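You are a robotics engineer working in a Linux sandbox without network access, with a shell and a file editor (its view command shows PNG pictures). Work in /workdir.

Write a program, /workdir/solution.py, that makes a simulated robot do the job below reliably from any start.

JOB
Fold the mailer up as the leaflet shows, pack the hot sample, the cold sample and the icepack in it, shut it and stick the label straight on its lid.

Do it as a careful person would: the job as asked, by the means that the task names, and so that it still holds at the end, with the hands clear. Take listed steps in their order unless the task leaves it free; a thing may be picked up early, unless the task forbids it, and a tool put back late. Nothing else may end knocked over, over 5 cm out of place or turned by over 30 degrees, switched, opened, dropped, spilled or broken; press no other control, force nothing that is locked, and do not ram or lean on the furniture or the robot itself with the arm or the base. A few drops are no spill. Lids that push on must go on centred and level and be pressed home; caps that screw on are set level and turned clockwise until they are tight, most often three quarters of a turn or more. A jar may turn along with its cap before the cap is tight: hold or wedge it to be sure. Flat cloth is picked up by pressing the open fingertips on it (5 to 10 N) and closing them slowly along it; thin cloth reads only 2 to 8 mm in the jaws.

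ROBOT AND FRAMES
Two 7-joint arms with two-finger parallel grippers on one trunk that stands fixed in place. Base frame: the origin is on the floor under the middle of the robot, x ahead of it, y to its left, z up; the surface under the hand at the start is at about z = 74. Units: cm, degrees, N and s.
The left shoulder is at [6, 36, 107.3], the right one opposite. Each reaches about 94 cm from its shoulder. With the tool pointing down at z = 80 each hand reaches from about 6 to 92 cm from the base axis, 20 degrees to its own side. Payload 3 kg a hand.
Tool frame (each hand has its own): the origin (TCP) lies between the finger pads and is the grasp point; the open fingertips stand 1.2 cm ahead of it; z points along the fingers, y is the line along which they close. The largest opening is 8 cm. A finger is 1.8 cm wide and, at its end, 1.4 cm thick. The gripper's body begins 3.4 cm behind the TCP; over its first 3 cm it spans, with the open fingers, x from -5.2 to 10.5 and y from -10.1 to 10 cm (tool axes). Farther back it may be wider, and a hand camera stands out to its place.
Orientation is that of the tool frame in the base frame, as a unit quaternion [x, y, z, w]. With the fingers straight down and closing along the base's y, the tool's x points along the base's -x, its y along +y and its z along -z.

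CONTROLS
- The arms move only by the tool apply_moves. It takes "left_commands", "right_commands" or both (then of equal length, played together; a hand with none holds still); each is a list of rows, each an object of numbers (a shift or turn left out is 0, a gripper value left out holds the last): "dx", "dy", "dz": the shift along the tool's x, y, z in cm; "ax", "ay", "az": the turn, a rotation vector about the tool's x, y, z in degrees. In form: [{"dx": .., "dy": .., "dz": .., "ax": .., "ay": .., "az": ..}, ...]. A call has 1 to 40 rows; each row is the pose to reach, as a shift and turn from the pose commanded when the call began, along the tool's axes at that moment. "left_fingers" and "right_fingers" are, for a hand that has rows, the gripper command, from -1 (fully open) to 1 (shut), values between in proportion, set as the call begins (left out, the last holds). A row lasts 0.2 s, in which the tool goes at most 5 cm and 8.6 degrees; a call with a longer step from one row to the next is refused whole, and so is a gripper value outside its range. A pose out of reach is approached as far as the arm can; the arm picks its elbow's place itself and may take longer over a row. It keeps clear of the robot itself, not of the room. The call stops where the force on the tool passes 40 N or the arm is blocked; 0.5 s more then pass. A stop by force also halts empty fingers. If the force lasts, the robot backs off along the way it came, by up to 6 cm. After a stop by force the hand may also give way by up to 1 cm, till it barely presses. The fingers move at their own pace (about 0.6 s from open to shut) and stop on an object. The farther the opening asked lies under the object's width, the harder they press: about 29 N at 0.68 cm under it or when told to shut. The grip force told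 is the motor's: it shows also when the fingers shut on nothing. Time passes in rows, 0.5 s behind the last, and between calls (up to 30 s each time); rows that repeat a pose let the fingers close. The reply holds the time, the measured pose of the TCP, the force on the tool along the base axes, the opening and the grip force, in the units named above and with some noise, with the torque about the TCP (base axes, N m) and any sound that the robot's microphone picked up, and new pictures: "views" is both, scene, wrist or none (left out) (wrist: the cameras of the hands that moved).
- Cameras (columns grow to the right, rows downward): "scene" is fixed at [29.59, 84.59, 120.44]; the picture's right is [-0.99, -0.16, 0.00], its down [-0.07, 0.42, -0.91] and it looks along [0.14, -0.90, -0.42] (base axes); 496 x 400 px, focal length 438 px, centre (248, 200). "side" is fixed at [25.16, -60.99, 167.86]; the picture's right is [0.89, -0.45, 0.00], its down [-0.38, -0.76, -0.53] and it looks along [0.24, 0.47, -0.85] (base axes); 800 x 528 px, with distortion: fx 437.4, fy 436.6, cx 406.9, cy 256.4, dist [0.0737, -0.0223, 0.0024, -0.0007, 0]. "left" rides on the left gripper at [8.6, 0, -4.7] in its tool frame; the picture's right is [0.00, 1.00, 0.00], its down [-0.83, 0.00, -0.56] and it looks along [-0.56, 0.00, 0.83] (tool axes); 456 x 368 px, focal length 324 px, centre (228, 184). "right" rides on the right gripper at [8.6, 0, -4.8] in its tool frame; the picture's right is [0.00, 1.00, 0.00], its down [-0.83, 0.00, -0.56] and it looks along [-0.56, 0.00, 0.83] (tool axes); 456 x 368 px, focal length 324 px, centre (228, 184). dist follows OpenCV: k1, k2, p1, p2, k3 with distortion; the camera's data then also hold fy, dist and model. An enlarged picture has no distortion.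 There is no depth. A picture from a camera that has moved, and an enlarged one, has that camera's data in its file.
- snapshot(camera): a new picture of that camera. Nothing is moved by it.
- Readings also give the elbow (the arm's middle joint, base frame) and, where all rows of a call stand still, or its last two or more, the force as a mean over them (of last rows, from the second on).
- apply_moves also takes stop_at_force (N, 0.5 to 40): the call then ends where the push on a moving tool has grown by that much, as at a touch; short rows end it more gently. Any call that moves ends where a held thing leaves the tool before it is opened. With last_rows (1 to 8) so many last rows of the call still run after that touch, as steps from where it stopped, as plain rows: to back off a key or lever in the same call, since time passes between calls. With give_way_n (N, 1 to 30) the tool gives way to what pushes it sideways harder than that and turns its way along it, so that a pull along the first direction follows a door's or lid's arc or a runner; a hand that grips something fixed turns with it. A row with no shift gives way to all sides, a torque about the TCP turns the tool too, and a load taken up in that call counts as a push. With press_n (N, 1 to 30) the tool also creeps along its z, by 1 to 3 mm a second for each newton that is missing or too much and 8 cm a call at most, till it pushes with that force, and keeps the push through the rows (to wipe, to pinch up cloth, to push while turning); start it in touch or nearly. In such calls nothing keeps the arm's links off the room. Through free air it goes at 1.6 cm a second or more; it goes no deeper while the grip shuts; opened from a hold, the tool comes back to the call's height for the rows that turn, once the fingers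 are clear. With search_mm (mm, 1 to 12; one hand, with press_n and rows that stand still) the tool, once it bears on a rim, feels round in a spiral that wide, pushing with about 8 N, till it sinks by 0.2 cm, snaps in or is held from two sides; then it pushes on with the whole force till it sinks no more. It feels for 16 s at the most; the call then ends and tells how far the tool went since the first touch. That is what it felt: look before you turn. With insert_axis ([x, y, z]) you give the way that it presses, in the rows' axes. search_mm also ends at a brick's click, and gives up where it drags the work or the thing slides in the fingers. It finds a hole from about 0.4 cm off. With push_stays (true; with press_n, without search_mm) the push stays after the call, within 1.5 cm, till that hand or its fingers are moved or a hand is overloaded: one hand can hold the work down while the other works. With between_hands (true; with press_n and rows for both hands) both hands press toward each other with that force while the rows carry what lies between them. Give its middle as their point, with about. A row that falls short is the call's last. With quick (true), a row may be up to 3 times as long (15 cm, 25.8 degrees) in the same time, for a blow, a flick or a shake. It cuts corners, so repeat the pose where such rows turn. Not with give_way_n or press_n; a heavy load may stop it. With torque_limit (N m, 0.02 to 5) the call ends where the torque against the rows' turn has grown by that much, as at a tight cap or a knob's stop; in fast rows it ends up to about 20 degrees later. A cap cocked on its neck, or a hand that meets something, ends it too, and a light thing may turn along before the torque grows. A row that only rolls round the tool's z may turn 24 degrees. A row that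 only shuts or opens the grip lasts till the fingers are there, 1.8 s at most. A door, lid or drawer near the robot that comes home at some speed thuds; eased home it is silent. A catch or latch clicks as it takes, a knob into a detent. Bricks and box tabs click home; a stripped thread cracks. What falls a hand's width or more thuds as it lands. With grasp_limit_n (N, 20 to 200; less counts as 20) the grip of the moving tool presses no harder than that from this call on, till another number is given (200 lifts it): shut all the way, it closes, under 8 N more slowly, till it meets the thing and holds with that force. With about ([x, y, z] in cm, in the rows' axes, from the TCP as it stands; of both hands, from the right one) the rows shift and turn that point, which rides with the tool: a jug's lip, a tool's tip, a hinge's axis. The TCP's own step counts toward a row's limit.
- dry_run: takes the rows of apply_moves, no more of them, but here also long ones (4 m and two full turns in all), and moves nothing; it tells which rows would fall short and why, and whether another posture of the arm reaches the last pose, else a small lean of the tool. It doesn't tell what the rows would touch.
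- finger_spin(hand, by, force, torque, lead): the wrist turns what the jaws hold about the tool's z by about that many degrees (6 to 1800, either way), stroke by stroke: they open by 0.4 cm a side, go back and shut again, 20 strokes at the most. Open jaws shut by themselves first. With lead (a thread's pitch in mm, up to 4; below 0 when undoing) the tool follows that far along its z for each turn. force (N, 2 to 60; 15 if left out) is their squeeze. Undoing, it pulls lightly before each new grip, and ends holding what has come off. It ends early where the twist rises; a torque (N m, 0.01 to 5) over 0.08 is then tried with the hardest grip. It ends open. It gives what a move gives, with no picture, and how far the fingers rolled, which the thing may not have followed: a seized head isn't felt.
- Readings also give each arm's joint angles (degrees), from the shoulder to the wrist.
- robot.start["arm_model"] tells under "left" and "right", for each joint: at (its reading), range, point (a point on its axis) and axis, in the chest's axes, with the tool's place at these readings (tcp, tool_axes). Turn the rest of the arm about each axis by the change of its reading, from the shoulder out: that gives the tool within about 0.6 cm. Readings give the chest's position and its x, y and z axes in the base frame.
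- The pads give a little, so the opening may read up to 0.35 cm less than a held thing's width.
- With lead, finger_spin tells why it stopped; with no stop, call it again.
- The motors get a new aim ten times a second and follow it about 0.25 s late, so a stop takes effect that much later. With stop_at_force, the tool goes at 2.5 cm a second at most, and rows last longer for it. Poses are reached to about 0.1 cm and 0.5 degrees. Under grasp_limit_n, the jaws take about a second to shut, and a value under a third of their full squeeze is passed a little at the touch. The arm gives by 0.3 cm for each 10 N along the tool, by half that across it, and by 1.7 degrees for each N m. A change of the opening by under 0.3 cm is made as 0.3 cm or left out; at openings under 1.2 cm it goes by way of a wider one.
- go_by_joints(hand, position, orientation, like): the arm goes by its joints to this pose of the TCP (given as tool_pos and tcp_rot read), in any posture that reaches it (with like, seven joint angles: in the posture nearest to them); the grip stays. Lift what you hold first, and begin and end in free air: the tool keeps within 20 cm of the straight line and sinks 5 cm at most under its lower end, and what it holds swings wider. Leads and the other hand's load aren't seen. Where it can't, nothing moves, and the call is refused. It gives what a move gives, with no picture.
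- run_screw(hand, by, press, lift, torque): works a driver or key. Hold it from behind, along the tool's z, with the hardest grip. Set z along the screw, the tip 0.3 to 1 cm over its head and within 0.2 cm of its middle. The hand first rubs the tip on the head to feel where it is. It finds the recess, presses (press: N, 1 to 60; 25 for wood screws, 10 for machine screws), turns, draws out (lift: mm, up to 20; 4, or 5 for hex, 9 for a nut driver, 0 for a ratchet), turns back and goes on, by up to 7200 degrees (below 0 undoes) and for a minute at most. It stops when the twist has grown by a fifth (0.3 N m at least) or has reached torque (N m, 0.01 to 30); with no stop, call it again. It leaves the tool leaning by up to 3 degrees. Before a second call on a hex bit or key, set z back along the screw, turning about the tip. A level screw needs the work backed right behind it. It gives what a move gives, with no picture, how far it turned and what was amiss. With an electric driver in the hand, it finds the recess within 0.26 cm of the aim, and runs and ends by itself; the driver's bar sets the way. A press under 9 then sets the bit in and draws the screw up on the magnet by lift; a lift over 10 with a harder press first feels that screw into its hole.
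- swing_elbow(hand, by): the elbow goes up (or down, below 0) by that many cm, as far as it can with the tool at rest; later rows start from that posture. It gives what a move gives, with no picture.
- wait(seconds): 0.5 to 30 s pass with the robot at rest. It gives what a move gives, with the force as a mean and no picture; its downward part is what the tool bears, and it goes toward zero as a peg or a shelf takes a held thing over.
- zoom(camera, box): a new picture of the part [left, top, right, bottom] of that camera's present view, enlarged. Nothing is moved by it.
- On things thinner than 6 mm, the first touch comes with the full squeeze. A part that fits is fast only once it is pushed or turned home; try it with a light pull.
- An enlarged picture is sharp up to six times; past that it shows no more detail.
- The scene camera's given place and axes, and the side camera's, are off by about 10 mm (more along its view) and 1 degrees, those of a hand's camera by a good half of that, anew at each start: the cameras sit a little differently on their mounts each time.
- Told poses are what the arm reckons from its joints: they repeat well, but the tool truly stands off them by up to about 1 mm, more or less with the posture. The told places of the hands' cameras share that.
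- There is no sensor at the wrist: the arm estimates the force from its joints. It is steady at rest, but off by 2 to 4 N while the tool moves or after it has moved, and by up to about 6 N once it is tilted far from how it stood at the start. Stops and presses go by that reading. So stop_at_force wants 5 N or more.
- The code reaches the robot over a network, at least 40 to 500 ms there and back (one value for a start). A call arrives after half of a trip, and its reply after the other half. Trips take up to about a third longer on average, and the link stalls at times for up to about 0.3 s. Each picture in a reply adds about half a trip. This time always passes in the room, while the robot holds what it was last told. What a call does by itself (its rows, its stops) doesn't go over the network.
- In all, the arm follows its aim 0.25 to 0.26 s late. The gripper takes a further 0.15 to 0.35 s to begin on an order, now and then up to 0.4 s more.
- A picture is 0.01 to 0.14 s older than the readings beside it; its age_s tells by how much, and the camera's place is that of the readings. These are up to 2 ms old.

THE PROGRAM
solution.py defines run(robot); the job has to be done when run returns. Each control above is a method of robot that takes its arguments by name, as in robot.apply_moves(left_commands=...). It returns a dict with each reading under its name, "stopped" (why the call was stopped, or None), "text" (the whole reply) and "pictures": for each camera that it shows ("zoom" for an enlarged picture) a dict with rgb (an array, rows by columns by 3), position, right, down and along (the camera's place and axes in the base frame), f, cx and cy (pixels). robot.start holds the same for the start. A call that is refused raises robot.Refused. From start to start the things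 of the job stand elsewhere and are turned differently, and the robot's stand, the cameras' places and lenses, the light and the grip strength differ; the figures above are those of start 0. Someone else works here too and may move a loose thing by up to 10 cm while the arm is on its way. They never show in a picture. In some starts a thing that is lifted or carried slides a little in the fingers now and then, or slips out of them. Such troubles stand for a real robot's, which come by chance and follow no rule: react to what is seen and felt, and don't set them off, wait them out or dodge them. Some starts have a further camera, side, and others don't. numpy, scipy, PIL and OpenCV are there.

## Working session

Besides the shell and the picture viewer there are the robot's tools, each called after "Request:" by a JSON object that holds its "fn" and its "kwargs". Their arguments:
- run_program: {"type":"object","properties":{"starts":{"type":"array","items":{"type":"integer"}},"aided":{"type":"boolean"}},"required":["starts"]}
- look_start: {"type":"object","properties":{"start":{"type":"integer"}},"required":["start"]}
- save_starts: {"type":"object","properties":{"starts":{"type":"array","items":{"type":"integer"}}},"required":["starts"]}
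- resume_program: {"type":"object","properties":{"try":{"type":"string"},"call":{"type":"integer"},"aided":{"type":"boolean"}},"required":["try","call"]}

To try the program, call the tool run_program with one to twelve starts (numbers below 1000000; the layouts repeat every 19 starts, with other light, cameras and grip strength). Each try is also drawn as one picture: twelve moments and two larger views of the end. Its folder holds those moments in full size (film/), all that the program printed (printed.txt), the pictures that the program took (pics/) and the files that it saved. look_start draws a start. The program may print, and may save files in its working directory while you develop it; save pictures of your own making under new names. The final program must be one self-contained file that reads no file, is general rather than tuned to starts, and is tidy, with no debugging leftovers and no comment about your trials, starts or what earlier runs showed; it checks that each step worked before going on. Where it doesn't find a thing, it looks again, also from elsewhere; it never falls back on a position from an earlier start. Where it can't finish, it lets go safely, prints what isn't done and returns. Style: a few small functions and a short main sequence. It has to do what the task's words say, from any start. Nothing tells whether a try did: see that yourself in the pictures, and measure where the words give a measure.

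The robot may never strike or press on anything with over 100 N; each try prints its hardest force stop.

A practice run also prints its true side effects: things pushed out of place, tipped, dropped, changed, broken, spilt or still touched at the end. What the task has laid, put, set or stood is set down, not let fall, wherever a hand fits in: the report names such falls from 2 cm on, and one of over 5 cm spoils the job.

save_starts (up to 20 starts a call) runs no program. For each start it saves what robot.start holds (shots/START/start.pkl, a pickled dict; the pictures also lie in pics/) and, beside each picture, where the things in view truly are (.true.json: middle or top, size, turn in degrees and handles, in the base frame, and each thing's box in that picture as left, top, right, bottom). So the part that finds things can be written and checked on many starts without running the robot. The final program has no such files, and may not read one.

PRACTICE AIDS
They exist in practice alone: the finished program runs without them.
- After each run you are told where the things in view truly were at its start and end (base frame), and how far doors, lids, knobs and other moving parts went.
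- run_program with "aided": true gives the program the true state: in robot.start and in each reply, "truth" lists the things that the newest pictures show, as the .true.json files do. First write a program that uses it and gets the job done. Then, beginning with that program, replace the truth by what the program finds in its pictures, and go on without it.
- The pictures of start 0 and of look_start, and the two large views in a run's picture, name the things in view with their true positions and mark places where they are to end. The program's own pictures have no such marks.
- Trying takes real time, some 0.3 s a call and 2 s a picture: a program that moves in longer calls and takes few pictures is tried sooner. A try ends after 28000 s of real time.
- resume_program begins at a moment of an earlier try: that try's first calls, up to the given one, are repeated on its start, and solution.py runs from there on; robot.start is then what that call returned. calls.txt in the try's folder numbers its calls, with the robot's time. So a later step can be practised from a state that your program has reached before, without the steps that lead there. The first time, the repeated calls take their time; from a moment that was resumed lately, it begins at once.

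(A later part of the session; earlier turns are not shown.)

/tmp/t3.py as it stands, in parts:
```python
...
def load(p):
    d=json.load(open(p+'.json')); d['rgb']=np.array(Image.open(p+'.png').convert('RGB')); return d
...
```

```bash
cd /workdir; cat dev/src/p4.py
```

```text
# -------------------------------------------------------------------------------------------------- finding the things

BOX_EDGE = along(rectangle(-5.78, 6.04, -10.44, 10.44))
BOX_FRONT = tuple(part[BOX_EDGE[0][:, 0] < 4] for part in BOX_EDGE)


def slanted_views(arms, blank):
    arms.both(lambda side: [viewing(side, blank.at(6, 0, 0) + 5 * side * Y, 44, 85, 32)], OPEN)
    return arms.look(LEFT, RIGHT)


def survey(job):
    """Find the flat blank, true up the hand cameras on its outline and map the table."""
    arms, x = job.arms, (47, 54, 42, 50, 58, 38)[job.attempt]
    arms.mount = {side: np.zeros(6) for side in HAND}
    arms.both(lambda side: [viewing(side, (x, 20 * side, TABLE), 56, 0, 10)], OPEN)
    views = arms.look(LEFT, RIGHT)
    blank, quality = find(views, MAILER, lying(x, 0), 35)
    if quality < 0.6:
        raise Missed("the flat mailer was not found")
    views += slanted_views(arms, blank)
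    job.box, seen = fit_edge(views, blank, along(BLANK), CARD, (20, 10, 4, 3), list(arms.mount.values()))
    if seen < 0.4:
        raise Missed("the mailer's outline does not fit the pictures")
    job.room = Room(views, job.box)


def locate_blank(job):
    views = slanted_views(job.arms, job.box)
    job.box, seen = fit_edge(views, find(views, MAILER, job.box, 20)[0], along(BLANK), CARD, (10, 4, 3))
    if seen < 0.4:
        raise Missed("the flat mailer was not found")


def confirm_blank(job):
    """With the hands about to touch it, see that the blank still lies where it was."""
    points, normals = along(BLANK)
    wrong = 0
    for view in job.arms.look(LEFT, RIGHT):
        for colour, offset in ((card, 1.2), (wood, -1.2)):
            spots = points + offset * normals
            clear = [abs(cv2.pointPolygonTest(np.float32(BLANK), tuple(spot), True)) > 1.1 for spot in spots]
            spots = job.box.spread(spots[clear]) + CREASE * UP
            sight = view.camera().origin - spots
            wrong += (votes([view], colour, spots[sight[:, 2] > 0.35 * np.linalg.norm(sight, axis=1)]) > 0).sum()
    if wrong > 12:
        raise Missed("the mailer has been moved")


def watching(box, side, yaw=85):
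    """A pose from which a hand keeps the upright box in sight and is out of the other's way."""
    return viewing(side, box.at(0, 0, 3), 45, yaw, 46)


def locate_box(job, *sides):
    """Update the upright box's place from the watching hands' pictures."""
    for yaw in (75, 100, 85):
        box, seen = fit_edge(job.arms.look(*sides), job.box, BOX_FRONT, LID_TOP, (60, 60, 20, 6, 3))
        if seen > 0.4:
            job.box = box
            return
        job.arms.move({side: [watching(job.box, side, yaw)] for side in sides})
    raise Trouble("the box was not seen")


def search(arms, side, thing, spots, least):
    """Look for a thing from above one spot after another."""
    for x, y in spots:
        arms.go(side, viewing(side, (x, y, thing.top), 36, 0, 5), grip=OPEN)
        place, quality = find(arms.look(side), thing, lying(x, y), 24)
        if quality > least:
            return place
    raise Trouble(f"the {thing.name} was not found")


# ------------------------------------------------------------------------------------------------ front and back wall

def shove(job, goal):
    """Slide the blank with a shut gripper standing in each notch between back ear and wing."""
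    arms, box = job.arms, job.box
    route, yaw = job.room.route((box.x, box.y, box.heading), (goal.x + 1.5, goal.y, 0))
    route += [route[-1].shifted(-2.1), route[-1].shifted(-1.5)]

    def peg(place, side, height=0.08):
        return touching(place.at(NOTCH[0], NOTCH[1] * side, height), goal.tool(side, yaw[side]))

    arms.both(lambda side: [peg(box, side, 14)], SHUT)
    arms.both(lambda side: [peg(box, side, 1.0)])
    confirm_blank(job)
    with suppress(Trouble):
        arms.both(lambda side: [peg(box, side, 0.4), peg(box, side, 0.2), peg(box, side)], step=0.15)
        arms.both(lambda side: [peg(place, side) for place in route], step=0.33)
    arms.both(lambda side: [arms.aim[side].moved(14 * UP)])
    job.box = goal


def square_up(job):
    """Bring the blank square to the table's edge, with the front wall jutting out over it."""
    goal = job.room.station(SHOVING_PLAN, [job.room.edge + 9.2], 32)
    if job.attempt:
        job.arms.regroup(LEFT, Frame(job.box.at(0, 20, 25), job.box.tool(LEFT, 85)), CAMERA_OUT)
        locate_blank(job)
    for _ in range(TRIES):
        shift, turn = goal.way_to(job.box)
        if -2 < shift[0] < 1.3 and abs(shift[1]) < 2 and abs(turn[2]) < 3:
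            return
        shove(job, goal)
        locate_blank(job)
    raise Trouble("the blank would not slide into place")


def on_tuck(box, height, u=26.5, v=-7):
    return touching(box.at(u, v, height), box.tool(RIGHT, 90, 23), (FINGER_X, 0, TIP))


def pinch_front_wall(job):
    """The right hand holds the tuck flap down; the left lifts the front wall by its edge and pinches it."""
    arms, box = job.arms, job.box

    def under_edge(u, height, lean):
        return touching(box.at(u, 7, height), box.tool(LEFT, 90, 0, lean), (0, -OPEN / 2, -0.4))

    arms.move({RIGHT: [on_tuck(box, 12), on_tuck(box, 0.9)],
               LEFT: [Frame(box.at(-8, 7, 12), box.tool(LEFT, 90)), under_edge(-13.3, 3, 17)]},
              {RIGHT: SHUT, LEFT: OPEN})
    confirm_blank(job)
    arms.go(RIGHT, on_tuck(box, -0.2), on_tuck(box, -0.2), step=0.2)
    arms.go(LEFT, under_edge(-12.7, 0, 17), step=1)
    arms.go(LEFT, under_edge(-12.1, 0, 17), under_edge(-11.9, 0.6, 22), under_edge(-11.7, 1.6, 31),
            under_edge(-11.4, 3.4, 44), step=0.3, turn=3)
    arms.pinch(LEFT, failure=Missed)


def on_front_wall(box, crease, floor, fold):
    """The left hand's pinch, with the floor raised by an angle about its back crease, and the front wall folded."""
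    u, w = np.array(crease) + 2 * FRONT * ray(180 - floor) + 3.65 * ray(180 - floor - fold)
    return Frame(box.at(u, 7, w), box.tool(LEFT, 90, 0, 90 - floor - fold))


def raise_walls(job):
    """Swing the floor over onto the lid to crease the back wall, and set it down with the front wall upright."""
    square_up(job)
    pinch_front_wall(job)
    arms, box = job.arms, job.box

    def swung(angle):
        lift = np.interp(angle, [0, 15, 100, 130], [0, 3, 3, 0])
        crease = (FRONT + WALL + np.interp(angle, [120, 150], [0, -2.5]), CREASE) + WALL * ray(180 - lift)
        return on_front_wall(box, crease, angle + lift, np.interp(angle, [0, 30, 60, 100, 140], [36, 30, 20, 8, 0]))

    def lowered(angle):
        return on_front_wall(box, (FRONT, 0.24), angle, np.interp(angle, [0, 30, 80], [90, 50, 14]))

    arms.go(LEFT, *map(swung, range(15, 111, 5)), slip=Trouble)
    arms.go(RIGHT, on_tuck(box, 2), on_tuck(box, 9, v=-12), on_tuck(box, 16, 20, -28))
    arms.go(LEFT, *map(swung, (115, 120, 125, 128, 131, 134, 136, 138, 140, 141, 142, 143, 144, 144)), slip=Trouble)
    arms.go(LEFT, *map(swung, range(139, 79, -5)), *map(lowered, range(80, -1, -5)), slip=Trouble)


# -------------------------------------------------------------------------------------------------------------- ears

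EARS_PLAN = {LEFT: np.array([(-6, -23.6), (-6, 23.6), (6, 23.6), (10, 15), (10, -15), (6, -23.6)]),
             RIGHT: np.array([(-9, -25), (-6, 23.6), (6, 23.6), (10, 15), (20, -24), (11, -30)])}


EAR_FOLD = 84  # With the front wall leaning out, its ears swing clear of the slots in the floor.


def with_front_wall(box, fold):
    """The box's frame carried along with the front wall, which is upright at fold 90."""
    return box.turned(box.v, fold - 90, box.at(-FRONT, 0, CREASE))


def holding(box, side, fold=90.0, press=0.0):
    """The pinch on the front wall by which a hand holds the box, pressing it down by so much."""
    wall = with_front_wall(box, fold)
    return Frame(wall.at(-FRONT, 6.6 * side, 5.0) - press * UP, wall.tool(side, 90, 30))


def make_room(job, side):
    """Move the box in the left hand's first pinch to where one side's ears can be folded, and press it down there."""
    def pinch(box, height):
        return on_front_wall(box, (FRONT, 0.24 + height), 0, EAR_FOLD)

    on_table = [x for x in (42, 40, 44, 38, 46, 48) if x > job.room.edge + 6.5]
    goal = job.room.station(EARS_PLAN[side], on_table, 38, job.box)
    job.arms.go(LEFT, pinch(job.box, 0.7), pinch(goal, 0.7), pinch(goal, 0.1), step=1.5, turn=3, slip=Trouble)
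    job.arms.go(LEFT, pinch(goal, -0.25), step=0.1)
    job.box = goal


def take_hold(arms, side, pose):
    arms.go(side, pose.shifted(w=-4.2), grip=2.5)
    arms.go(side, pose.shifted(w=-1.5), step=2)
    arms.go(side, pose, step=0.3)
    arms.pinch(side)


def let_go(arms, side, *way_out):
    arms.go(side, *[arms.aim[side]] * 4, arms.aim[side].shifted(w=-4.2), *way_out, grip=2.5)


def hand_over(arms, box, side, fold):
    """Pinch the front wall with this hand, then let go with the other."""
    take_hold(arms, side, holding(box, side, fold))
    let_go(arms, -side)


def park(arms, box, side):
    pose = arms.aim[side]
    arms.go(side, pose.moved(max(0, TABLE + 11 - pose.origin[2]) * UP), Frame(box.at(3, 25 * side, 18), pose.axes))


def fold_back_ear(arms, box, side):
    """Sweep the ear of the leaning back wall inwards with one finger."""
    up_wall, off_wall = ray(64), ray(154)

    def sweep(angle, gap=0.0):
        (cos, sin), early = ray(angle), np.interp(angle, [25, 80], [1, 0])
        u = FRONT + 4.1 * sin * off_wall[0] + 2.8 * up_wall[0] + gap
        axes = rotation(box.v, 15 * early) @ box.tool(side, max(90 - angle, 0)) @ rotation(Y, -27 * early)
        return touching(box.at(u, side * (9.98 + 4.1 * cos), 2.6 + 0.5 * early), axes, (0, FINGER_Y * side, TIP))

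    start = sweep(0, 2.4)
    arms.regroup(side, Frame(box.at(7, 24 * side, 18), box.tool(side, 90)), CAMERA_OUT)
    arms.go(side, start.shifted(w=-5).moved(3 * side * box.v + 3 * UP), start.shifted(w=-4), grip=3)
    arms.go(side, start, *map(sweep, np.linspace(7.5, 146, 19)), step=1.5)
    arms.go(side, *map(sweep, (135, 120, 105, 90, 80)), sweep(80).moved(6 * UP))


def fold_front_ear(arms, box, side):
    """Sweep the front wall's ear inwards with the shut fingers."""
    def sweep(angle, gap=0.0, up=0.0):
        cos, sin = ray(angle)
        out, off = 3.7 + 1.5 * max(cos, 0), FINGER_X * abs(cos) + 1.7 * abs(sin) + CARD / 2 + gap
        spot = wall.at(-FRONT + out * sin - off * cos, side * (9.98 + out * cos + off * sin), 2.6 + up)
        return touching(spot, box.tool(side))

    wall = with_front_wall(box, EAR_FOLD)
    arms.go(side, sweep(0, 1.5, 6), sweep(0, 1.5), *map(sweep, (0, *range(5, 166, 10))), grip=SHUT)
    arms.go(side, *map(sweep, (140, 120, 100, 80, 60)), sweep(60, up=7))
    park(arms, box, side)


def fold_right_ears(job):
    make_room(job, RIGHT)
    fold_back_ear(job.arms, job.box, RIGHT)
    fold_front_ear(job.arms, job.box, RIGHT)


def fold_left_ears(job):
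    make_room(job, LEFT)
    arms, box = job.arms, job.box
    arms.regroup(RIGHT, Frame(box.at(-2, -20, 18), box.tool(RIGHT, 90)), CAMERA_OUT)
    hand_over(arms, box, RIGHT, EAR_FOLD)
    park(arms, box, LEFT)
    arms.go(RIGHT, holding(box, RIGHT, EAR_FOLD, 0.35), step=0.1)
    fold_back_ear(arms, box, LEFT)
    fold_front_ear(arms, box, LEFT)


# -------------------------------------------------------------------------------------------------------- side walls

ROLLING_PLAN = np.array([(4, -24), (4, 23.6), (10, 23), (15, 19.6), (30, 8), (34, -21), (20, -24)])
PACKING_PLAN = np.array([(-14, -22), (-10, 19), (8, 19), (16, 14), (16, -22)])


def tipped(box, angle=87.0):
    """The box tipped about its floor's back crease, so that it lies on its back wall."""
    return box.turned(box.v, angle, box.at(FRONT, 0, CREASE))


def tipping(upright, on_back, angles):
    return [tipped(upright.towards(on_back, np.interp(angle, [10, 70], [0, 1])), angle) for angle in angles]


def lay_on_back(job):
    """Lay the box on its back wall, so that the side flaps stand free of the table."""
    arms, room = job.arms, job.room
    goal = room.station(ROLLING_PLAN, [x for x in (35, 33, 31.6) if x < room.edge + 9.5], 31, job.box)
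    arms.regroup(LEFT, Frame(job.box.at(-3, 25, 22), job.box.tool(LEFT)), PLAIN)
    boxes = tipping(job.box, goal.shifted(2), np.linspace(5, 87, 17))
    arms.go(RIGHT, *[holding(box, RIGHT, 91, 0.12) for box in boxes], step=2, slip=Trouble)
    arms.go(RIGHT, holding(boxes[-1], RIGHT, 92, 0.2), holding(tipped(goal), RIGHT, 92, 0.2), step=0.5, slip=Trouble)
    job.box = goal


def leaning(box, side, out, back):
    return rotation(box.u, -side * out) @ box.tool(side, 0, 0, back)


def against_flap(box, side, outer, top, inner, along_wall, u, back, out=0.0, gap=0.0):
    """One of the open fingers against the inner wall, with the side flap's three creases bent by these angles."""
    normal, axes = ray(outer + top + inner - 90), leaning(box, side, out, back)
    v, w = (6.32 * ray(outer) + 0.69 * ray(outer + top) + along_wall * ray(outer + top + inner)
            + (CARD / 2 + gap) * normal + (FLANK, CREASE))
    facing = np.clip(4 * (side * normal[0] * box.v + normal[1] * box.w) @ axes, -1, 1)
    spot = -FINGER_X * facing[0], -side * (3.8 + FINGER_Y / 2) - FINGER_Y / 2 * facing[1], TIP
    return touching(box.at(u, side * v, w), axes, spot)


def astride_wall(box, side, shift, height, width, back, out):
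    """The fingers astride the side wall, the outer one's pad on the wall's outside."""
    corner = FINGER_X * abs(ray(back)[1])
    spot = box.at(-0.5, side * (FLANK + shift + corner * abs(ray(out)[1])), height + corner * ray(out)[0] * (width > 2))
    return touching(spot, leaning(box, side, out, back), (0, side * width / 2, TIP))


def swing_flap_over(arms, box, side):
    """Fold the outer wall up against the ears and bend the inner wall over its top."""
    def bend(share):
        return against_flap(box, side, 90, 8 + 44 * share, 8, 3 + 1.5 * share, -3.8 + 2.8 * share,
                            70 - 40 * share, 52 * share)

    hold, box = box, box.shifted(w=0.15)
    start = against_flap(box, side, 0, 0, 0, 3, -3.8, 82, gap=2)
    arms.go(-side, holding(hold, -side, 84, 0.25), step=0.15, turn=2)
    arms.go(side, start.moved(12 * UP + 3 * side * box.v), start.moved(8 * UP), start, grip=7.6)
    arms.go(side, *[against_flap(box, side, a, min(a, 8), min(a, 8), 3, -3.8, 82) for a in range(0, 56, 5)], step=1)
    rising = [against_flap(box, side, a, 8, 8, 3, -3.8, np.interp(a, [55, 90], [82, 70])) for a in range(60, 91, 5)]
    arms.move({side: rising, -side: [holding(hold, -side, 85, 0.45)]}, step=1)
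    arms.go(side, *map(bend, np.linspace(0, 1, 9)[1:]), step=1.2)


def squeeze_flap_in(arms, box, side):
    """Close the fingers on the side wall bit by bit, which rolls the inner wall down into the box."""
    box = box.shifted(w=0.15)
    stages = ((-0.1, 2.9, 6.6, 22, 33), (-0.1, 2.8, 5.7, 17, 24), (-0.1, 2.7, 4.7, 11, 14),
              (0.1, 2.5, 3.7, 5, 6), (0.1, 2.35, 2.8, 0, 4), (0.1, 2.3, 2.0, 0, 4))
< truncated lines 330-470 >
..., slip=Missed)
    arms.go(LEFT, over(0, lane, 3.3 if overlap else 2.0 + 0.11 * abs(lane)), step=0.5)
    arms.go(LEFT, *[arms.aim[LEFT]] * 4, over(0, lane, 8.5), over(-1.5, 15, 8.5), over(-2, 26, 12),
            grip=arms.opening(LEFT) + 0.7)


def newly_filled(job):
    """Look into the box from above, note which lanes across it are filled, and tell whether they are more now."""
    box, before, lanes = job.box, len(job.filled), np.arange(-8.5, 8.6, 0.5)
    above = viewing(LEFT, box.at(0, 0, 2), 34)
    job.arms.go(LEFT, above.moved(-10 * box.u), above, grip=OPEN)
    spots = box.origin + grid(np.arange(-4.5, 4.6, 0.5), lanes, 1.9) @ box.axes.T
    job.filled = lanes[(votes(job.arms.look(LEFT), unlike_card, spots) > 0).sum(0) > 4]
    return len(job.filled) > before + 2


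def pack(job, thing, lane):
    """Bring a thing into the box, unless it has just slipped into it."""
    job.arms.go(RIGHT, watching(job.box, RIGHT), grip=OPEN)
    if job.attempt and newly_filled(job):
        if max(job.filled) > 7.7:
            draw_off_wall(job.arms, job.box, 0, 6.7, 4.7)
            newly_filled(job)
        return
    pick_up(job, thing)
    locate_box(job, RIGHT)
    put_in(job, lane)
    if not newly_filled(job):
        raise Missed(f"the {thing.name} is not in the box")


# --------------------------------------------------------------------------------------------------------------- lid

def lidded(box, angle):
    """The box's frame carried along with the lid, which is shut at angle 0 and upright at 90."""
    return box.turned(box.v, angle - 90, box.at(FRONT, 0, WALL + CREASE))


def crease_tuck(job):
    """The left hand holds the box; the right pinches the tuck flap and bends it while it leans the lid back."""
    arms, box = job.arms, job.box

    def flap(lid_angle, bend, out=4.3):
        lid = lidded(box, lid_angle)
        crease = lid.at(FRONT, -7, WALL + CREASE + LID)
        return Frame(crease + out * lid.w, lid.tool(RIGHT, 90, -3)).turned(box.v, -bend, crease)

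    arms.go(RIGHT, flap(90, 0, 10).moved(-8 * box.v), flap(90, 0, 10), flap(90, 0), grip=6)
    arms.pinch(RIGHT)
    arms.go(RIGHT, *[flap(min(90 + bend * 0.5625, 135), bend) for bend in [*range(8, 121, 8), 120]])
    arms.go(RIGHT, *[flap(135 - 10 * share, 120 - 50 * share) for share in np.linspace(0, 1, 7)[1:]])
    arms.go(RIGHT, flap(125, 70), flap(125, 70), flap(120, 65, 10), grip=5)
    arms.go(RIGHT, Frame(box.at(4, -16, 29), box.tool(RIGHT, 90, -10)))
    arms.regroup(RIGHT, watching(box, RIGHT), CAMERA_OUT)
    let_go(arms, LEFT, Frame(box.at(-5, 22, 16), box.tool(LEFT, 30)))


def on_wing(lid, side, bend, out):
    crease = lid.at(FRONT, 9.2 * side, 13.0)
    return Frame(crease + out * side * lid.v, lid.tool(side, -90, 55)).turned(side * lid.w, bend, crease)


def astride_lid(lid, side, out, forward):
    """The fingertips' middle so far outside a wing's crease and so far in front of the lid."""
    return touching(lid.at(FRONT - forward, side * (9.2 + out), 13.9), lid.tool(side, -90, 65), (FINGER_X, 0, TIP))


def behind_wing(lid, side, bend, gap=0.0):
    """With the fingers 3.8 apart, the front one's outer edge against a wing that is bent by this angle."""
    out, forward = 4.2 * ray(bend) + CARD / 2 * ray(bend - 90)
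    return astride_lid(lid, side, out + gap, forward - 3.8 / 2 - FINGER_Y)


def squeezing(lid, side, width, depth=3.3):
    return astride_lid(lid, side, -depth, width / 2 - CARD / 2)


def crease_wing(arms, lid, side):
    """Bend a wing forward by a pinch, then push it on until the fingers can squeeze it onto the lid."""
    arms.regroup(side, on_wing(lid, side, 0, 13), SIDEWAYS)
    arms.go(side, on_wing(lid, side, 0, 4), grip=5, step=3)
    arms.pinch(side)
    arms.go(side, *[on_wing(lid, side, bend, 4) for bend in np.linspace(0, 62, 10)[1:]])
    arms.go(side, *[on_wing(lid, side, 62, 4)] * 2, *[on_wing(lid, side, bend, 8) for bend in np.linspace(62, 10, 8)],
            behind_wing(lid, side, 20, 2.4), grip=3.8)
    arms.go(side, *[behind_wing(lid, side, bend) for bend in range(20, 91, 10)], behind_wing(lid, side, 90, -3), step=1)
    for width, grip in ((2.4, 2.8), (1.8, 2.0), (1.4, 1.2), (0.8, SHUT)):
        arms.go(side, *[squeezing(lid, side, width)] * 3, grip=grip)
    if not 0.45 < arms.opening(side) < 1.0:
        raise Trouble("a wing is not folded onto the lid")


def crease_wings(job):
    """While one hand creases a wing, the other holds the box: first by its front wall, then by the lid."""
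    arms = job.arms
    arms.regroup(LEFT, watching(job.box, LEFT), CAMERA_OUT)
    locate_box(job, LEFT, RIGHT)
    take_hold(arms, LEFT, holding(job.box, LEFT, 90, -0.5))
    crease_wing(arms, lidded(job.box, 110), RIGHT)
    let_go(arms, LEFT, Frame(job.box.at(-5, 24, 16), job.box.tool(LEFT, 90, 30)))
    crease_wing(arms, lidded(job.box, 110), LEFT)


def bring_lid_forward(job):
    """Bend the lid's own crease so far that the lid stays a little forward of upright, and let the wings spring out."""
    arms, box = job.arms, job.box
    angles = [*np.linspace(110, 58, 8)[1:], 58, 58, *np.linspace(58, 83, 4)[1:]]
    arms.both(lambda side: [squeezing(lidded(box, angle), side, 0.8) for angle in angles])
    arms.grip(3.6, LEFT, RIGHT)
    arms.both(lambda side: [squeezing(lidded(box, 83), side, 3.6, depth) for depth in (3.1, 3.1, 2, 1, 0, -1.5, -3)])


def on_lid(angle, distance=7.0):
    return (FRONT, WALL + CREASE) + distance * ray(180 - angle) + CARD / 2 * ray(90 - angle)


def on_flap(angle, bend):
    crease, lever = (FRONT, WALL + CREASE) + LID * ray(180 - angle), np.interp(bend, [95, 120], [3.5, 3])
    return crease + lever * ray(180 - angle + bend) + CARD / 2 * ray(90 - angle + bend)


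def span(bend):
    return np.linalg.norm(on_lid(0) - on_flap(0, bend))


def lid_finger(box, side, spot, lean, width, out=0.0):
    """The hand reaching in from its side, with its back finger (at a width below 0, the front one) at a spot (u, w)."""
    axes = box.tool(side, -90, 65, lean)
    return touching(box.at(spot[0], side * (6.6 + out), spot[1]), axes, (-FINGER_X, -side * width / 2, TIP))


def tuck_in(arms, box):
    """With one finger on the lid and one on the tuck flap, bend the flap under and lead it into the box."""
    def front(side, angle, bend, up=0.0, out=0.0):
        return lid_finger(box, side, on_flap(angle, bend) + (0, up), -25, -span(66), out)

    def across(side, angle, bend):
        du, dw = on_lid(angle) - on_flap(angle, bend)
        return lid_finger(box, side, on_lid(angle), np.degrees(np.arctan2(dw, du)), span(bend))

    arms.both(lambda side: [front(side, 83, 60, 2, 6), front(side, 83, 60, 2)], span(66))
    arms.both(lambda side: [front(side, 78, 60), front(side, 70, 63), front(side, 62, 66), across(side, 55, 66)],
              step=1)
    for angle, bend in ((54, 80), (53, 95), (52, 108), (51, 120)):
        arms.both(lambda side: [across(side, angle, bend)] * 2, span(bend))
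    arms.both(lambda side: [across(side, angle, 120) for angle in (45, 40, 35, 30, 26, 22)])
    arms.both(lambda side: [lid_finger(box, side, on_lid(19), 16, 5.5)] * 3, 5.5)
    arms.both(lambda side: [lid_finger(box, side, on_lid(17), 10, 7)] * 3, 7)


def press_lid(arms, box):
    """Press the lid home. While a wing bears on something inside, ease off and shake the box to free it."""
    def press(side, angle, out=0.0):
        return lid_finger(box, side, on_lid(angle), 5, 7, out)

    for _ in range(TRIES):
        arms.both(lambda side: [press(side, angle) for angle in (12, 8, 4, 2, 0, -2, -2)])
        resisted = max(map(arms.force, HAND)) > 15
        if not resisted:
            break
        arms.both(lambda side: [press(side, 7, side * shift) for shift in (0, 1, -1, 1, -1, 0)])
    arms.both(lambda side: [press(side, 20), lid_finger(box, side, on_lid(40), 0, 7, 10),
                            Frame(box.at(0, 24 * side, 22), box.tool(side, -60, 30))])
    if resisted:
        raise Trouble("the lid would not go down")


def check_shut(job, side):
    """Seen from one side, no card may show over the far side of the lid."""
    clear = [job.box.at(u, -9.2 * side, LID_TOP + 2) for u in range(-5, 5)]
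    if (votes(job.arms.look(side), card, np.array(clear)) > 0).sum() > 2:
        raise Trouble("the lid is not down in the box")


def shut_lid(job):
    arms = job.arms
    tuck_in(arms, job.box)
    press_lid(arms, job.box)
    arms.regroup(RIGHT, Frame(job.box.at(0, -30, 28), job.box.tool(RIGHT)), PLAIN)
    arms.regroup(LEFT, watching(job.box, LEFT), CAMERA_OUT)
    locate_box(job, LEFT)
    check_shut(job, LEFT)


# ------------------------------------------------------------------------------------------------------------- label

def at_label(label, side, u, height, lean, spot):
    """A spot of the right hand at this place, the hand leaning back and its camera on the given side of the label."""
    return touching(label.at(u, 0, height), label.tool(side, 90, 0, lean) @ rotation(Y, 11), spot)


def lower_pad(label, side, u, height, width, lean):
    """The nearer finger, with the spot of its pad that meets the label's end."""
    return at_label(label, side, u, height, lean, (0, -side * width / 2, TIP - 1.5))


def label_end(label, side, free, angle, width=0.0, lean=42.0):
    """That pad at the label's near end, when so much of the label stands up from where it sticks by this angle."""
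    cos, sin = ray(angle)
    return lower_pad(label, side, -5 + free - free * cos, free * sin, width, lean)


def peel_label(job):
    """Lift the label's overhanging end with one finger, pinch it and peel the label off the feeder."""
    arms = job.arms
    label = search(arms, RIGHT, LABEL, [(53, -41), (62, -46), (46, -32)], 0.7)
    label = lying(label.x, label.y, (label.heading + 90) % 180 - 90, LABEL.top)
    # The wrist reaches this lean only with the camera on that side of the label's line on which the shoulder is.
    side = job.camera_side = LEFT if label.local(SHOULDER[RIGHT])[1] > 1 else RIGHT
    above, under = Frame(label.at(-3, 0, 10), label.tool(side, 60, -20, 15)), label_end(label, side, 3.3, -10, 4.4)
    arms.go(RIGHT, above, under.shifted(w=-5).moved(4 * UP), under.shifted(w=-4), grip=4.4)
    seen, quality = find(arms.look(RIGHT), LABEL, label, 2, 10)
    if quality < 0.5 or label.apart(seen)[0] > 1:
        arms.go(RIGHT, under.shifted(w=-5).moved(4 * UP), above)
        raise Missed("the label has been moved")
    arms.go(RIGHT, under, step=1.5)
    arms.go(RIGHT, *[label_end(label, side, 3.3, angle, 4.4) for angle in (0, 10, 20)], step=0.3)
    for angle, width in ((30, 2.8), (40, 1.3), (48, SHUT)):
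        arms.go(RIGHT, label_end(label, side, 3.3, angle, width), grip=width, rows=4)
    arms.go(RIGHT, label_end(label, side, 11, 48), step=0.5)
    arms.go(RIGHT, label_end(label, side, 16, 48), step=1)
    left_behind = [label.at(u, v, 0) for u in range(-2, 3) for v in (-2.6, 2.6)]
    stayed = (votes(arms.look(RIGHT), white, np.array(left_behind)) > 0).sum() > 4
    arms.go(RIGHT, above.moved(6 * label.u + 8 * UP))
    if stayed:
        raise Missed("the label did not come off the feeder")


def label_place(box):
    return box.shifted(0, -2, LID_TOP)


def stick_label(job):
    """Lay the label on until its far half sticks, pin it with the upper finger and open the lower one off its glue."""
    arms, side = job.arms, job.camera_side
    yaws = (0, 100, 200) if side == LEFT else (0, 50)
    arms.go(RIGHT, *[Frame(job.box.at(5, -14, 24), job.box.tool(RIGHT, yaw)) for yaw in yaws])
    locate_box(job, LEFT)
    label = label_place(job.box)

    def pinning(height, width, lean):
        return at_label(label, side, 0, height + 0.15, lean, (0, side * width / 2, TIP))

    laying = [label_end(label, side, *way, lean=45) for way in ((10, 52), (10, 45), (10, 35), (7.6, 34), (4.5, 37))]
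    arms.go(RIGHT, Frame(label.at(0, 0, 17), label.tool(RIGHT, 170 + 80 * side, -15, 20)), laying[0].moved(6 * UP),
            laying[0].moved(UP))
    arms.go(RIGHT, *laying, *[lower_pad(label, side, -4.2, 2.3, 0, 43)] * 4, step=0.4)
    for height, width, lean in ((2.4, 1.3, 42), (2.45, 2.3, 36), (2.45, 3.3, 28), (2.3, 4.2, 15), (2.0, 4.2, -3)):
        arms.go(RIGHT, lower_pad(label, side, -4.25, height, width, lean), grip=width, rows=2)
    arms.go(RIGHT, pinning(0.3, 4.2, -5), pinning(-0.35, 4.2, -6), pinning(-0.35, 4.2, -6), step=0.35)
    for width, lean in ((5.5, -5), (6.8, -4), (OPEN, -3)):
        arms.go(RIGHT, pinning(-0.35, width, lean), grip=width, rows=2)
    arms.go(RIGHT, pinning(4, OPEN, -3), pinning(9, OPEN, -3))


def press_label(job):
    """Press the label on along its length, take the hands away and see that it is straight."""
    arms, label = job.arms, label_place(job.box)

    def dab(u, height):
        return touching(label.at(u, 0, height), label.tool(RIGHT, 90))

    arms.regroup(RIGHT, dab(3.3, 9), CAMERA_OUT)
    for u in (3.3, 0, -3.3):
        arms.go(RIGHT, dab(u, 2.5), dab(u, 0.7), grip=SHUT, rows=2)
        arms.go(RIGHT, dab(u, -0.25), dab(u, -0.25), dab(u, 0.7), step=0.25)
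    arms.go(RIGHT, dab(-3.3, 10), watching(job.box, RIGHT), grip=OPEN)
    locate_box(job, LEFT, RIGHT)
    seen, quality = find(arms.look(LEFT, RIGHT), LABEL, label_place(job.box), 5, 30, TABLE + LID_TOP)
    if quality < 0.7 or label_place(job.box).apart(seen)[1] > 5:
        raise Trouble("the label does not lie straight on the lid")
    check_shut(job, LEFT)


# --------------------------------------------------------------------------------------------------------------- job

STEPS = [
    ("find the mailer", survey),
    ("fold up the front and back walls", raise_walls),
    ("fold in the right ears", fold_right_ears),
    ("fold in the left ears", fold_left_ears),
    ("roll in the left side", roll_left_side),
    ("roll in the right side", roll_right_side),
    ("stand the box up", stand_up),
    ("crease the tuck flap", crease_tuck),
    ("pack the hot sample", lambda job: pack(job, HOT, -4.8)),
    ("pack the cold sample", lambda job: pack(job, COLD, 0.2)),
    ("pack the icepack", lambda job: pack(job, ICEPACK, 4.8)),
    ("crease the wings", crease_wings),
    ("bend the lid forward", bring_lid_forward),
    ("shut the lid", shut_lid),
    ("peel off the label", peel_label),
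    ("stick the label on", stick_label),
    ("press the label on", press_label),
]


def do(job, step):
    """Carry out a step, beginning it again after a miss."""
    for job.attempt in range(ATTEMPTS):
        try:
            return step(job)
        except Missed:
            if job.attempt == ATTEMPTS - 1:
                raise
            job.arms.withdraw()


def run(robot):
    job = Job(robot)
    for done, (name, step) in enumerate(STEPS):
        try:
            do(job, step)
        except (Trouble, robot.Refused) as trouble:
            print(f"Could not {name}: {trouble}. Not done: {', '.join(name for name, _ in STEPS[done:])}.")
            return job.arms.withdraw()
```

```bash
cd /workdir; ls dev; cat dev/harness.py; grep -n "class Job" -A22 dev/src/p3.py dev/src/p2.py | head -60
```

```text
__pycache__
arms.py
e18.py
e19.py
e24.py
e25.py
e26.py
e27.py
e30.py
e31.py
e32.py
e33.py
e34.py
e35.py
e36.py
e37.py
e38.py
e39.py
e40.py
e41.py
e42.py
e43.py
e44.py
e45.py
e46.py
e47.py
e48.py
e49.py
e50.py
e51.py
e52.py
e53.py
e54.py
e55.py
e56.py
e57.py
e58.py
e59.py
e60.py
e61.py
e62.py
e63.py
e64.py
e65.py
e66.py
e67.py
e68.py
e69.py
e70.py
e71.py
e72.py
e73.py
e74.py
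emu.py
harness.py
kin.py
layouts.py
lg.py
lib0.py
lib1.py
mk.sh
mk2.sh
mock.py
mockall.sh
mont.py
ortho.py
pics.py
post.py
routeplot.py
sol.py
src
src_095
src_096
src_097
src_100
src_109
src_113
src_124
steps.py
t1.py
t2.py
vis.py
x1.py
x2.py
x3.py
x4.py
x5.py


# ======================= development harness =======================
import pickle, glob, sys, os, traceback
np.set_printoptions(precision=2, suppress=True, linewidth=200)
LOG = []; TRUTH = {}; SAVED = []
SH = {'front wall': 'F', 'back wall': 'B', 'lid': 'lid', 'tuck flap': 'tuck'}
def short(n):
    n = n[7:]
    if n in SH: return SH[n]
    w = n.split()
    return w[0][0].upper() + {'front ear': 'fe', 'back ear': 'be', 'outer wall': 'ow', 'wall top': 'wt', 'inner wall': 'iw', 'lid wing': 'wing'}[' '.join(w[1:])]
def say(*a):
    with open('log.txt', 'a') as f: print(*a, file=f)
def caller():
    f = sys._getframe(2); names = []
    while f:
        n = f.f_code.co_name
        if n not in ('send', 'move', 'go', 'both', 'grip', 'do', 'run', 'wrapped', 'call', 'step', '<lambda>', '<listcomp>', 'look') and f.f_globals is globals(): names.append(f'{n}:{f.f_lineno}')
        f = f.f_back
    return ' '.join(names[:2])
def folds(things, hide=()):
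    return ' '.join(f"{short(n)}={t['now']:.0f}" for n, t in sorted(things.items()) if 'now' in t and n.startswith('mailer ') and abs(t['now']) > 1.5 and short(n) not in hide)
def boxerr(job):
    t = TRUTH.get('mailer')
    if not t or job.box is None: return ''
    b = tipped(job.box) if t['tilt'] > 45 else job.box
    return f"box{(np.array(t['centre']) - b.origin).round(1)} {(t['yaw'] + 90 - job.box.heading + 180) % 360 - 180:.1f} tilt{t['tilt']}"
class Spy:
    def __init__(s, robot):
        s.robot, s.n, s.job = robot, 0, None; s.start, s.Refused = robot.start, robot.Refused
    def __getattr__(s, name):
        def call(**k):
            who = caller()
            if name == 'apply_moves' and who.split(':')[0] in WATCH: k['views'] = 'wrist'
            try: r = getattr(s.robot, name)(**k); s.n += 1
            except s.Refused as e: say('REFUSED', who, e); raise
            T = {t['name']: t for t in r.get('truth') or []}; TRUTH.update(T)
            if name != 'snapshot':
                odd = [l[:260] for l in r['text'].split('\n') if l and not l.startswith(('time_s', 'left_', 'right_', 'chest', 'stops so', 'left joints', 'right joints', 'head pan', 'hardest press')) and 'png' not in l and 'hardest press' not in l and 'head pan' not in l]
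                hands = [h for h in HAND.values() if h + '_commands' in k or k.get('hand') == h]
                say(f"  {s.n} t={r['time_s']} {who}", *[f"{h[0].upper()}{'*' * (h in hands)} F{np.round(r[h + '_wrist_force']).astype(int).tolist()} o{r[h + '_opening']}/{r[h + '_gripper_force']:.0f}" + (f" q{np.round(r[h + '_joint angles']).astype(int).tolist()} e{r[h + '_elbow'][1]:.0f}" if h in hands else '') for h in HAND.values()], folds(T), boxerr(s.job) if 'mailer' in T else '', (f"LAB{np.round(T['label']['centre'], 1).tolist()}/{T['label']['yaw']}/{T['label']['tilt']}" if 'label' in T and '_label' in who else ''), '!!' + str(odd) if odd else '')
            return r
        return call
WATCH = ('pinch', 'lock_flap', 'swing_flap_over', 'fold_back_ear', 'fold_front_ear', 'tuck_in', 'crease_tuck', 'bring_lid_forward', 'peel_label', 'stick_label')
def spy_on(name, report):
    f = globals()[name]
    def wrapped(*a, **k):
        r = f(*a, **k); report(r, *a, **k); return r
    globals()[name] = wrapped
def off(f, t, add=0, per=360):
    return f"err{np.array([f.x - t['centre'][0], f.y - t['centre'][1], (f.heading - t['yaw'] - add + per / 2) % per - per / 2]).round(2)}" if t else ''
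spy_on('fit_edge', lambda r, *a, **k: say('   fit', np.array([r[0].x, r[0].y, r[0].heading]), round(r[1], 2), off(r[0], TRUTH.get('mailer'), 90)))
spy_on('find', lambda r, v, th, *a, **k: say('   find', th.name, np.array([r[0].x, r[0].y, r[0].heading]), round(float(r[1]), 2), off(r[0], TRUTH.get(th.name), 90 * (th in (MAILER, LABEL)), 180)))
spy_on('newly_filled', lambda r, job: say('   filled', r, list(map(float, job.filled))))
def pack_state(job, k, t):
    a = job.arms
    return dict(k=k, t=t, pos={s: a.pose(s).origin for s in HAND}, aim={s: (f.origin, f.axes) for s, f in a.aim.items()}, mount=a.mount, gain=a.gain, cs=job.camera_side, box=(job.box.origin, job.box.axes), edge=job.room.edge, filled=job.filled)
def overview(job):
    T = {}
    for c in ('scene', 'side'):
        if c in CAMS: T.update({t['name']: t for t in job.arms.robot.snapshot(camera=c).get('truth') or []})
    return T
def run(robot):
    global CAMS
    spy = Spy(robot); job = spy.job = Job(spy); first = 0; CAMS = ['scene']
    try: robot.snapshot(camera='side'); CAMS.append('side'); spy.n += 1
    except robot.Refused: pass
    if robot.start['time_s'] > 0:
        for f in sorted(glob.glob('/workdir/runs/*/steps.pkl')):
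            free, states = pickle.load(open(f, 'rb'))
            for S in states:
                if abs(S['t'] - robot.start['time_s']) < 3 and all(np.linalg.norm(S['pos'][s] - job.arms.pose(s).origin) < 0.1 for s in HAND):
                    first, src = S['k'], f; job.box = Frame(*S['box']); job.arms.aim = {s: Frame(*v) for s, v in S['aim'].items()}; job.arms.mount = S['mount']; job.arms.gain = S['gain']; job.camera_side = S['cs']; job.filled = S.get('filled', [])
                    job.room = Room.__new__(Room); job.room.free, job.room.edge = free, S['edge']
        if FORCE:
            src, k, first = FORCE; free, states = pickle.load(open(f'/workdir/runs/{src}/steps.pkl', 'rb')); S = [S for S in states if S['k'] == k][0]
            job.box = Frame(*S['box']); job.arms.mount = S['mount']; job.arms.gain = S['gain']; job.camera_side = S['cs']; job.filled = S.get('filled', [])
            job.room = Room.__new__(Room); job.room.free, job.room.edge = free, S['edge']
        say('resumed', first, src)
    for k, (name, step) in list(enumerate(STEPS))[first:LAST]:
        def wrapped(job):
            try: return step(job)
            except Missed as e: say('MISSED', name, e); print('missed', name, e); raise
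        failed = None
        try: do(job, wrapped)
        except Exception as e:
            failed = e; say('FAILED', name, repr(e), '' if isinstance(e, Trouble) else traceback.format_exc()); print('FAILED', name, repr(e)[:150])
        n = spy.n
        if job.room and not failed:
            SAVED.append(pack_state(job, k + 1, job.arms.reading['time_s'])); pickle.dump((np.float32(job.room.free), SAVED), open('steps.pkl', 'wb'))
        T = overview(job)
        say(f"STEP {k} {name} call={n} t={job.arms.reading['time_s']}", boxerr(job) if 'mailer' in T else '', folds(T),
            *[f"{n[:3]}{job.box.local(np.array(T[n]['centre'])).round(1)}/{T[n]['yaw'] - job.box.heading:.0f}/{T[n]['tilt']}" for n in ('hot sample', 'cold sample', 'icepack', 'label') if n in T and job.box and np.linalg.norm(job.box.local(np.array(T[n]['centre']))) < 15],
            (job.room.edge, round(job.box.x, 1), round(job.box.y, 1)) if job.room else '')
        if failed: return job.arms.withdraw()
LAST = 99
FORCE = None
dev/src/p3.py:70:class Job:
dev/src/p3.py-71-    """What the steps share."""
dev/src/p3.py-72-
dev/src/p3.py-73-    def __init__(self, robot):
dev/src/p3.py-74-        self.arms, self.attempt = Arms(robot), 0
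dev/src/p3.py-75-        self.room = self.box = self.camera_side = None
dev/src/p3.py-76-        self.filled = []
dev/src/p3.py-77-
dev/src/p3.py-78-
```

```bash
cd /workdir; sed -n 328,472p dev/src/p4.py; python3 - <<'E'
import pickle,glob
s=pickle.load(open(sorted(glob.glob('shots/*/start.pkl'))[0],'rb'))
import pprint; pprint.pprint(s['arm_model']['right'])
E
```

```text
    stages = ((-0.1, 2.9, 6.6, 22, 33), (-0.1, 2.8, 5.7, 17, 24), (-0.1, 2.7, 4.7, 11, 14),
              (0.1, 2.5, 3.7, 5, 6), (0.1, 2.35, 2.8, 0, 4), (0.1, 2.3, 2.0, 0, 4))
    arms.go(side, *[astride_wall(box, side, -0.1, 2.9, 7.6, *lean) for lean in ((30, 52), (26, 40))], rows=2)
    for shift, height, width, back, out in stages:
        arms.go(side, astride_wall(box, side, shift, height, width, back, out), grip=width, rows=2)


def lock_flap(arms, box, side):
    """Work the inner wall flat against the outer one, and rock it until its two tabs click into the floor."""
    def wall(back, out):
        return astride_wall(box, side, 0.14 + 0.012 * min(out, 0), 2.6, 1.0, back, out)

    clicks = arms.clicks
    arms.move({side: [astride_wall(box, side, 0.14, 2.5, 1.3, 0, 4)], -side: [holding(box, -side, 86, 0.6)]},
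              {side: SHUT}, rows=5)
    for _ in range(TRIES):
        for _ in range(3):
            arms.go(side, wall(6, 4), wall(-2, 4), wall(0, 4), rows=2)
            if arms.opening(side) < 1.0:
                break
        for out in (-5, -10, -14):
            arms.go(side, wall(0, out), rows=3)
        if arms.clicks >= clicks + 2:
            arms.go(side, astride_wall(box, side, 0.14, 2.5, 1.0, 0, -8), grip=3, rows=3)
            return arms.go(side, astride_wall(box, side, 0.14, 8.2, 1.0, 22, 0), rows=3)
    raise Trouble("the side wall's tabs did not click home")


def roll_side(arms, box, side):
    swing_flap_over(arms, box, side)
    squeeze_flap_in(arms, box, side)
    lock_flap(arms, box, side)


def roll_left_side(job):
    lay_on_back(job)
    roll_side(job.arms, tipped(job.box), LEFT)


def roll_right_side(job):
    arms, box = job.arms, tipped(job.box)
    arms.go(LEFT, holding(box, LEFT, 88).shifted(w=-6).moved(3 * box.v), grip=2.5)
    arms.go(RIGHT, holding(box, RIGHT, 89, 0.25))
    hand_over(arms, box, LEFT, 88)
    arms.go(RIGHT, arms.aim[RIGHT].moved(8 * UP - 6 * box.v))
    arms.regroup(RIGHT, Frame(job.box.at(8, -25, 24), job.box.tool(RIGHT)), PLAIN)
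    roll_side(arms, box, RIGHT)


def stand_up(job):
    """Set the box back on its floor, and take a fresh hold of it that is free of strain."""
    arms, goal = job.arms, job.room.station(PACKING_PLAN, [46], 42)
    arms.go(RIGHT, arms.aim[RIGHT].moved(10 * UP - 8 * job.box.v))
    arms.regroup(RIGHT, Frame(goal.at(2, -25, 28), goal.tool(RIGHT, 90)), CAMERA_OUT)
    boxes = tipping(goal, job.box, np.linspace(87, 0, 18))
    arms.go(LEFT, *[holding(box, LEFT, 90, -0.5) for box in boxes], step=2, slip=Trouble)
    arms.grip(1.5, LEFT)
    arms.pinch(LEFT)
    job.box = goal


# ----------------------------------------------------------------------------------------------------------- packing

def astride(item):
    return lying(0, 0).tool(LEFT, (20 - item.heading) % 180 - 20)


def draw_off_wall(arms, box, u, v, goal):
    """With a fingertip on its top, draw a thing inside or outside the box away from the left wall."""
    start = touching(box.at(u, v, 4.2), box.tool(LEFT, 0, 20 * np.sign(goal - v), 6))
    arms.go(LEFT, start.moved(20 * UP - 4 * box.u), start.moved(6 * UP), start, grip=SHUT)
    arms.send(arms.rows({LEFT: [start] * 14 + [start.moved((goal - v) * box.v)]}, 0.5, 8.3, 1), {}, press_n=6)
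    arms.withdraw()


def draw_aside(arms, item, shift):
    """Press one open finger on a thing's top, and draw the thing sideways by closing the fingers."""
    start = touching(item.at(0, np.sign(shift) * (OPEN + FINGER_Y) / 2, 1), astride(item))
    arms.go(LEFT, start.moved(5 * UP), start, grip=OPEN)
    for width in (OPEN, OPEN - 2 * abs(shift)):
        arms.send([{LEFT: start}] * 12, {LEFT: width}, press_n=7)
    arms.go(LEFT, start.moved(5 * UP))


def room_wanted(views, thing, item, margin):
    """How far a thing has to go sideways, if another one lies where a finger is to come down beside it."""
    for other in {HOT, COLD, ICEPACK} - {thing}:
        place, quality = find(views, other, item, 8)
        across = item.local(place.origin)[1]
        u, v, _ = abs(place.local(item.at(0, np.sign(across) * (GRASP / 2 + FINGER_Y), 0)))
        if quality > 0.5 and u < 5 and v < other.width / 2 + margin:
            return -np.sign(across) * np.clip(7.7 - abs(across), 1.5, 3.3)
    return 0


def pick_up(job, thing):
    """Find a thing, take it in the left hand and bring it beside the box."""
    arms, box = job.arms, job.box
    item = search(arms, LEFT, thing, [(50, 33), (62, 42), (42, 42), (48, 14)], 0.5)
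    u, v, _ = box.local(item.origin)
    if abs(u) < 9 and v < 11:
        raise Trouble(f"the {thing.name} lies where the hand cannot get at it")
    if abs(u) < 9 and v < 19:
        draw_off_wall(arms, box, u, v, 21)
        raise Missed(f"the {thing.name} lies too close to the box")

    def grasp(height):
        """The hand leans so as to keep clear of the robot's own shoulder and of the box."""
        axes, away = astride(item), (item.origin - SHOULDER[LEFT]) * (1, 1, 0)
        near_robot = max(0, 2.6 * (29.5 + 0.35 * height - np.linalg.norm(away))) * away / np.linalg.norm(away)
        near_box = 8 * (v < 21.5) * box.v
        spot = np.array([item.x, item.y, TABLE + height + (0.9 if job.attempt else 1.25)])
        return touching(spot, axes @ rotation(X, axes[:, 1] @ (near_robot + near_box)))

    arms.go(LEFT, grasp(8), grip=GRASP)
    views = arms.look(LEFT)
    item, quality = find(views, thing, item, 3, 20)
    if quality < 0.5:
        raise Missed(f"the {thing.name} has been moved")
    if shift := room_wanted(views, thing, item, 0.1 * job.attempt):
        draw_aside(arms, item, shift)
        raise Missed(f"the {thing.name} lies too close to its neighbour")
    arms.go(LEFT, grasp(3))
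    if arms.feel(LEFT, grasp(0.4)):
        raise Missed(f"the fingers did not get down beside the {thing.name}")
    arms.go(LEFT, grasp(0), step=0.2)
    arms.grip(SHUT, LEFT)
    if abs(arms.opening(LEFT) - thing.width) > 0.5:
        raise Missed(f"the fingers did not get hold of the {thing.name}")
    beside = touching(box.at(-3, max(27, v - 6), 9.5), box.tool(LEFT))
    arms.go(LEFT, grasp(5), beside, slip=Missed)


def put_in(job, wanted):
    """Lower what the left hand holds into the freest lane near the wanted one, leaning to clear the walls."""
    arms, box = job.arms, job.box
    overlap, _, lane = min((sum(abs(v - lane) < 2.5 for v in job.filled), abs(lane - wanted), lane)
                           for lane in np.linspace(-4.8, 4.8, 49))

    def over(u, v, height):
        return touching(box.at(u, v, height), box.tool(LEFT, 0, -2 * lane, 6))

    arms.go(LEFT, over(-1.5, 15, 9.5), over(0, lane, 9.5), over(0, lane, 4), slip=Missed)
    arms.go(LEFT, over(0, lane, 3.3 if overlap else 2.0 + 0.11 * abs(lane)), step=0.5)
    arms.go(LEFT, *[arms.aim[LEFT]] * 4, over(0, lane, 8.5), over(-1.5, 15, 8.5), over(-2, 26, 12),
{'at': [23.2, 3.64, 4.98, 128.24, -0.42, 48.15, 28.44],
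 'axis': [[0.0, 0.0, 1.0],
          [-0.3939, 0.9192, 0.0],
          [0.0584, 0.025, 0.998],
          [-0.472, 0.8816, 0.0055],
          [0.6547, 0.3547, -0.6675],
          [-0.4763, 0.8793, 0.0001],
          [-0.0003, -0.0001, -1.0]],
 'point': [[6.0, -36.0, 0.0],
           [6.0, -36.0, 0.0],
           [7.85, -35.21, 31.54],
           [15.1, -31.32, 31.01],
           [45.12, -15.13, 11.53],
           [45.12, -15.13, 11.53],
           [52.85, -10.94, 0.82]],
 'range': [[-164.0, 164.0],
           [-99.0, 99.0],
           [-164.0, 164.0],
           [6.0, 174.0],
           [-164.0, 164.0],
           [-33.0, 179.0],
           [-209.0, 119.0]],
 'slides': [False, False, False, False, False, False, False],
 'tcp': [52.85, -10.94, -9.18],
 'tool_axes': [[-1.0, -0.0001, 0.0003],
               [-0.0001, 1.0, -0.0001],
               [-0.0003, -0.0001, -1.0]]}
```

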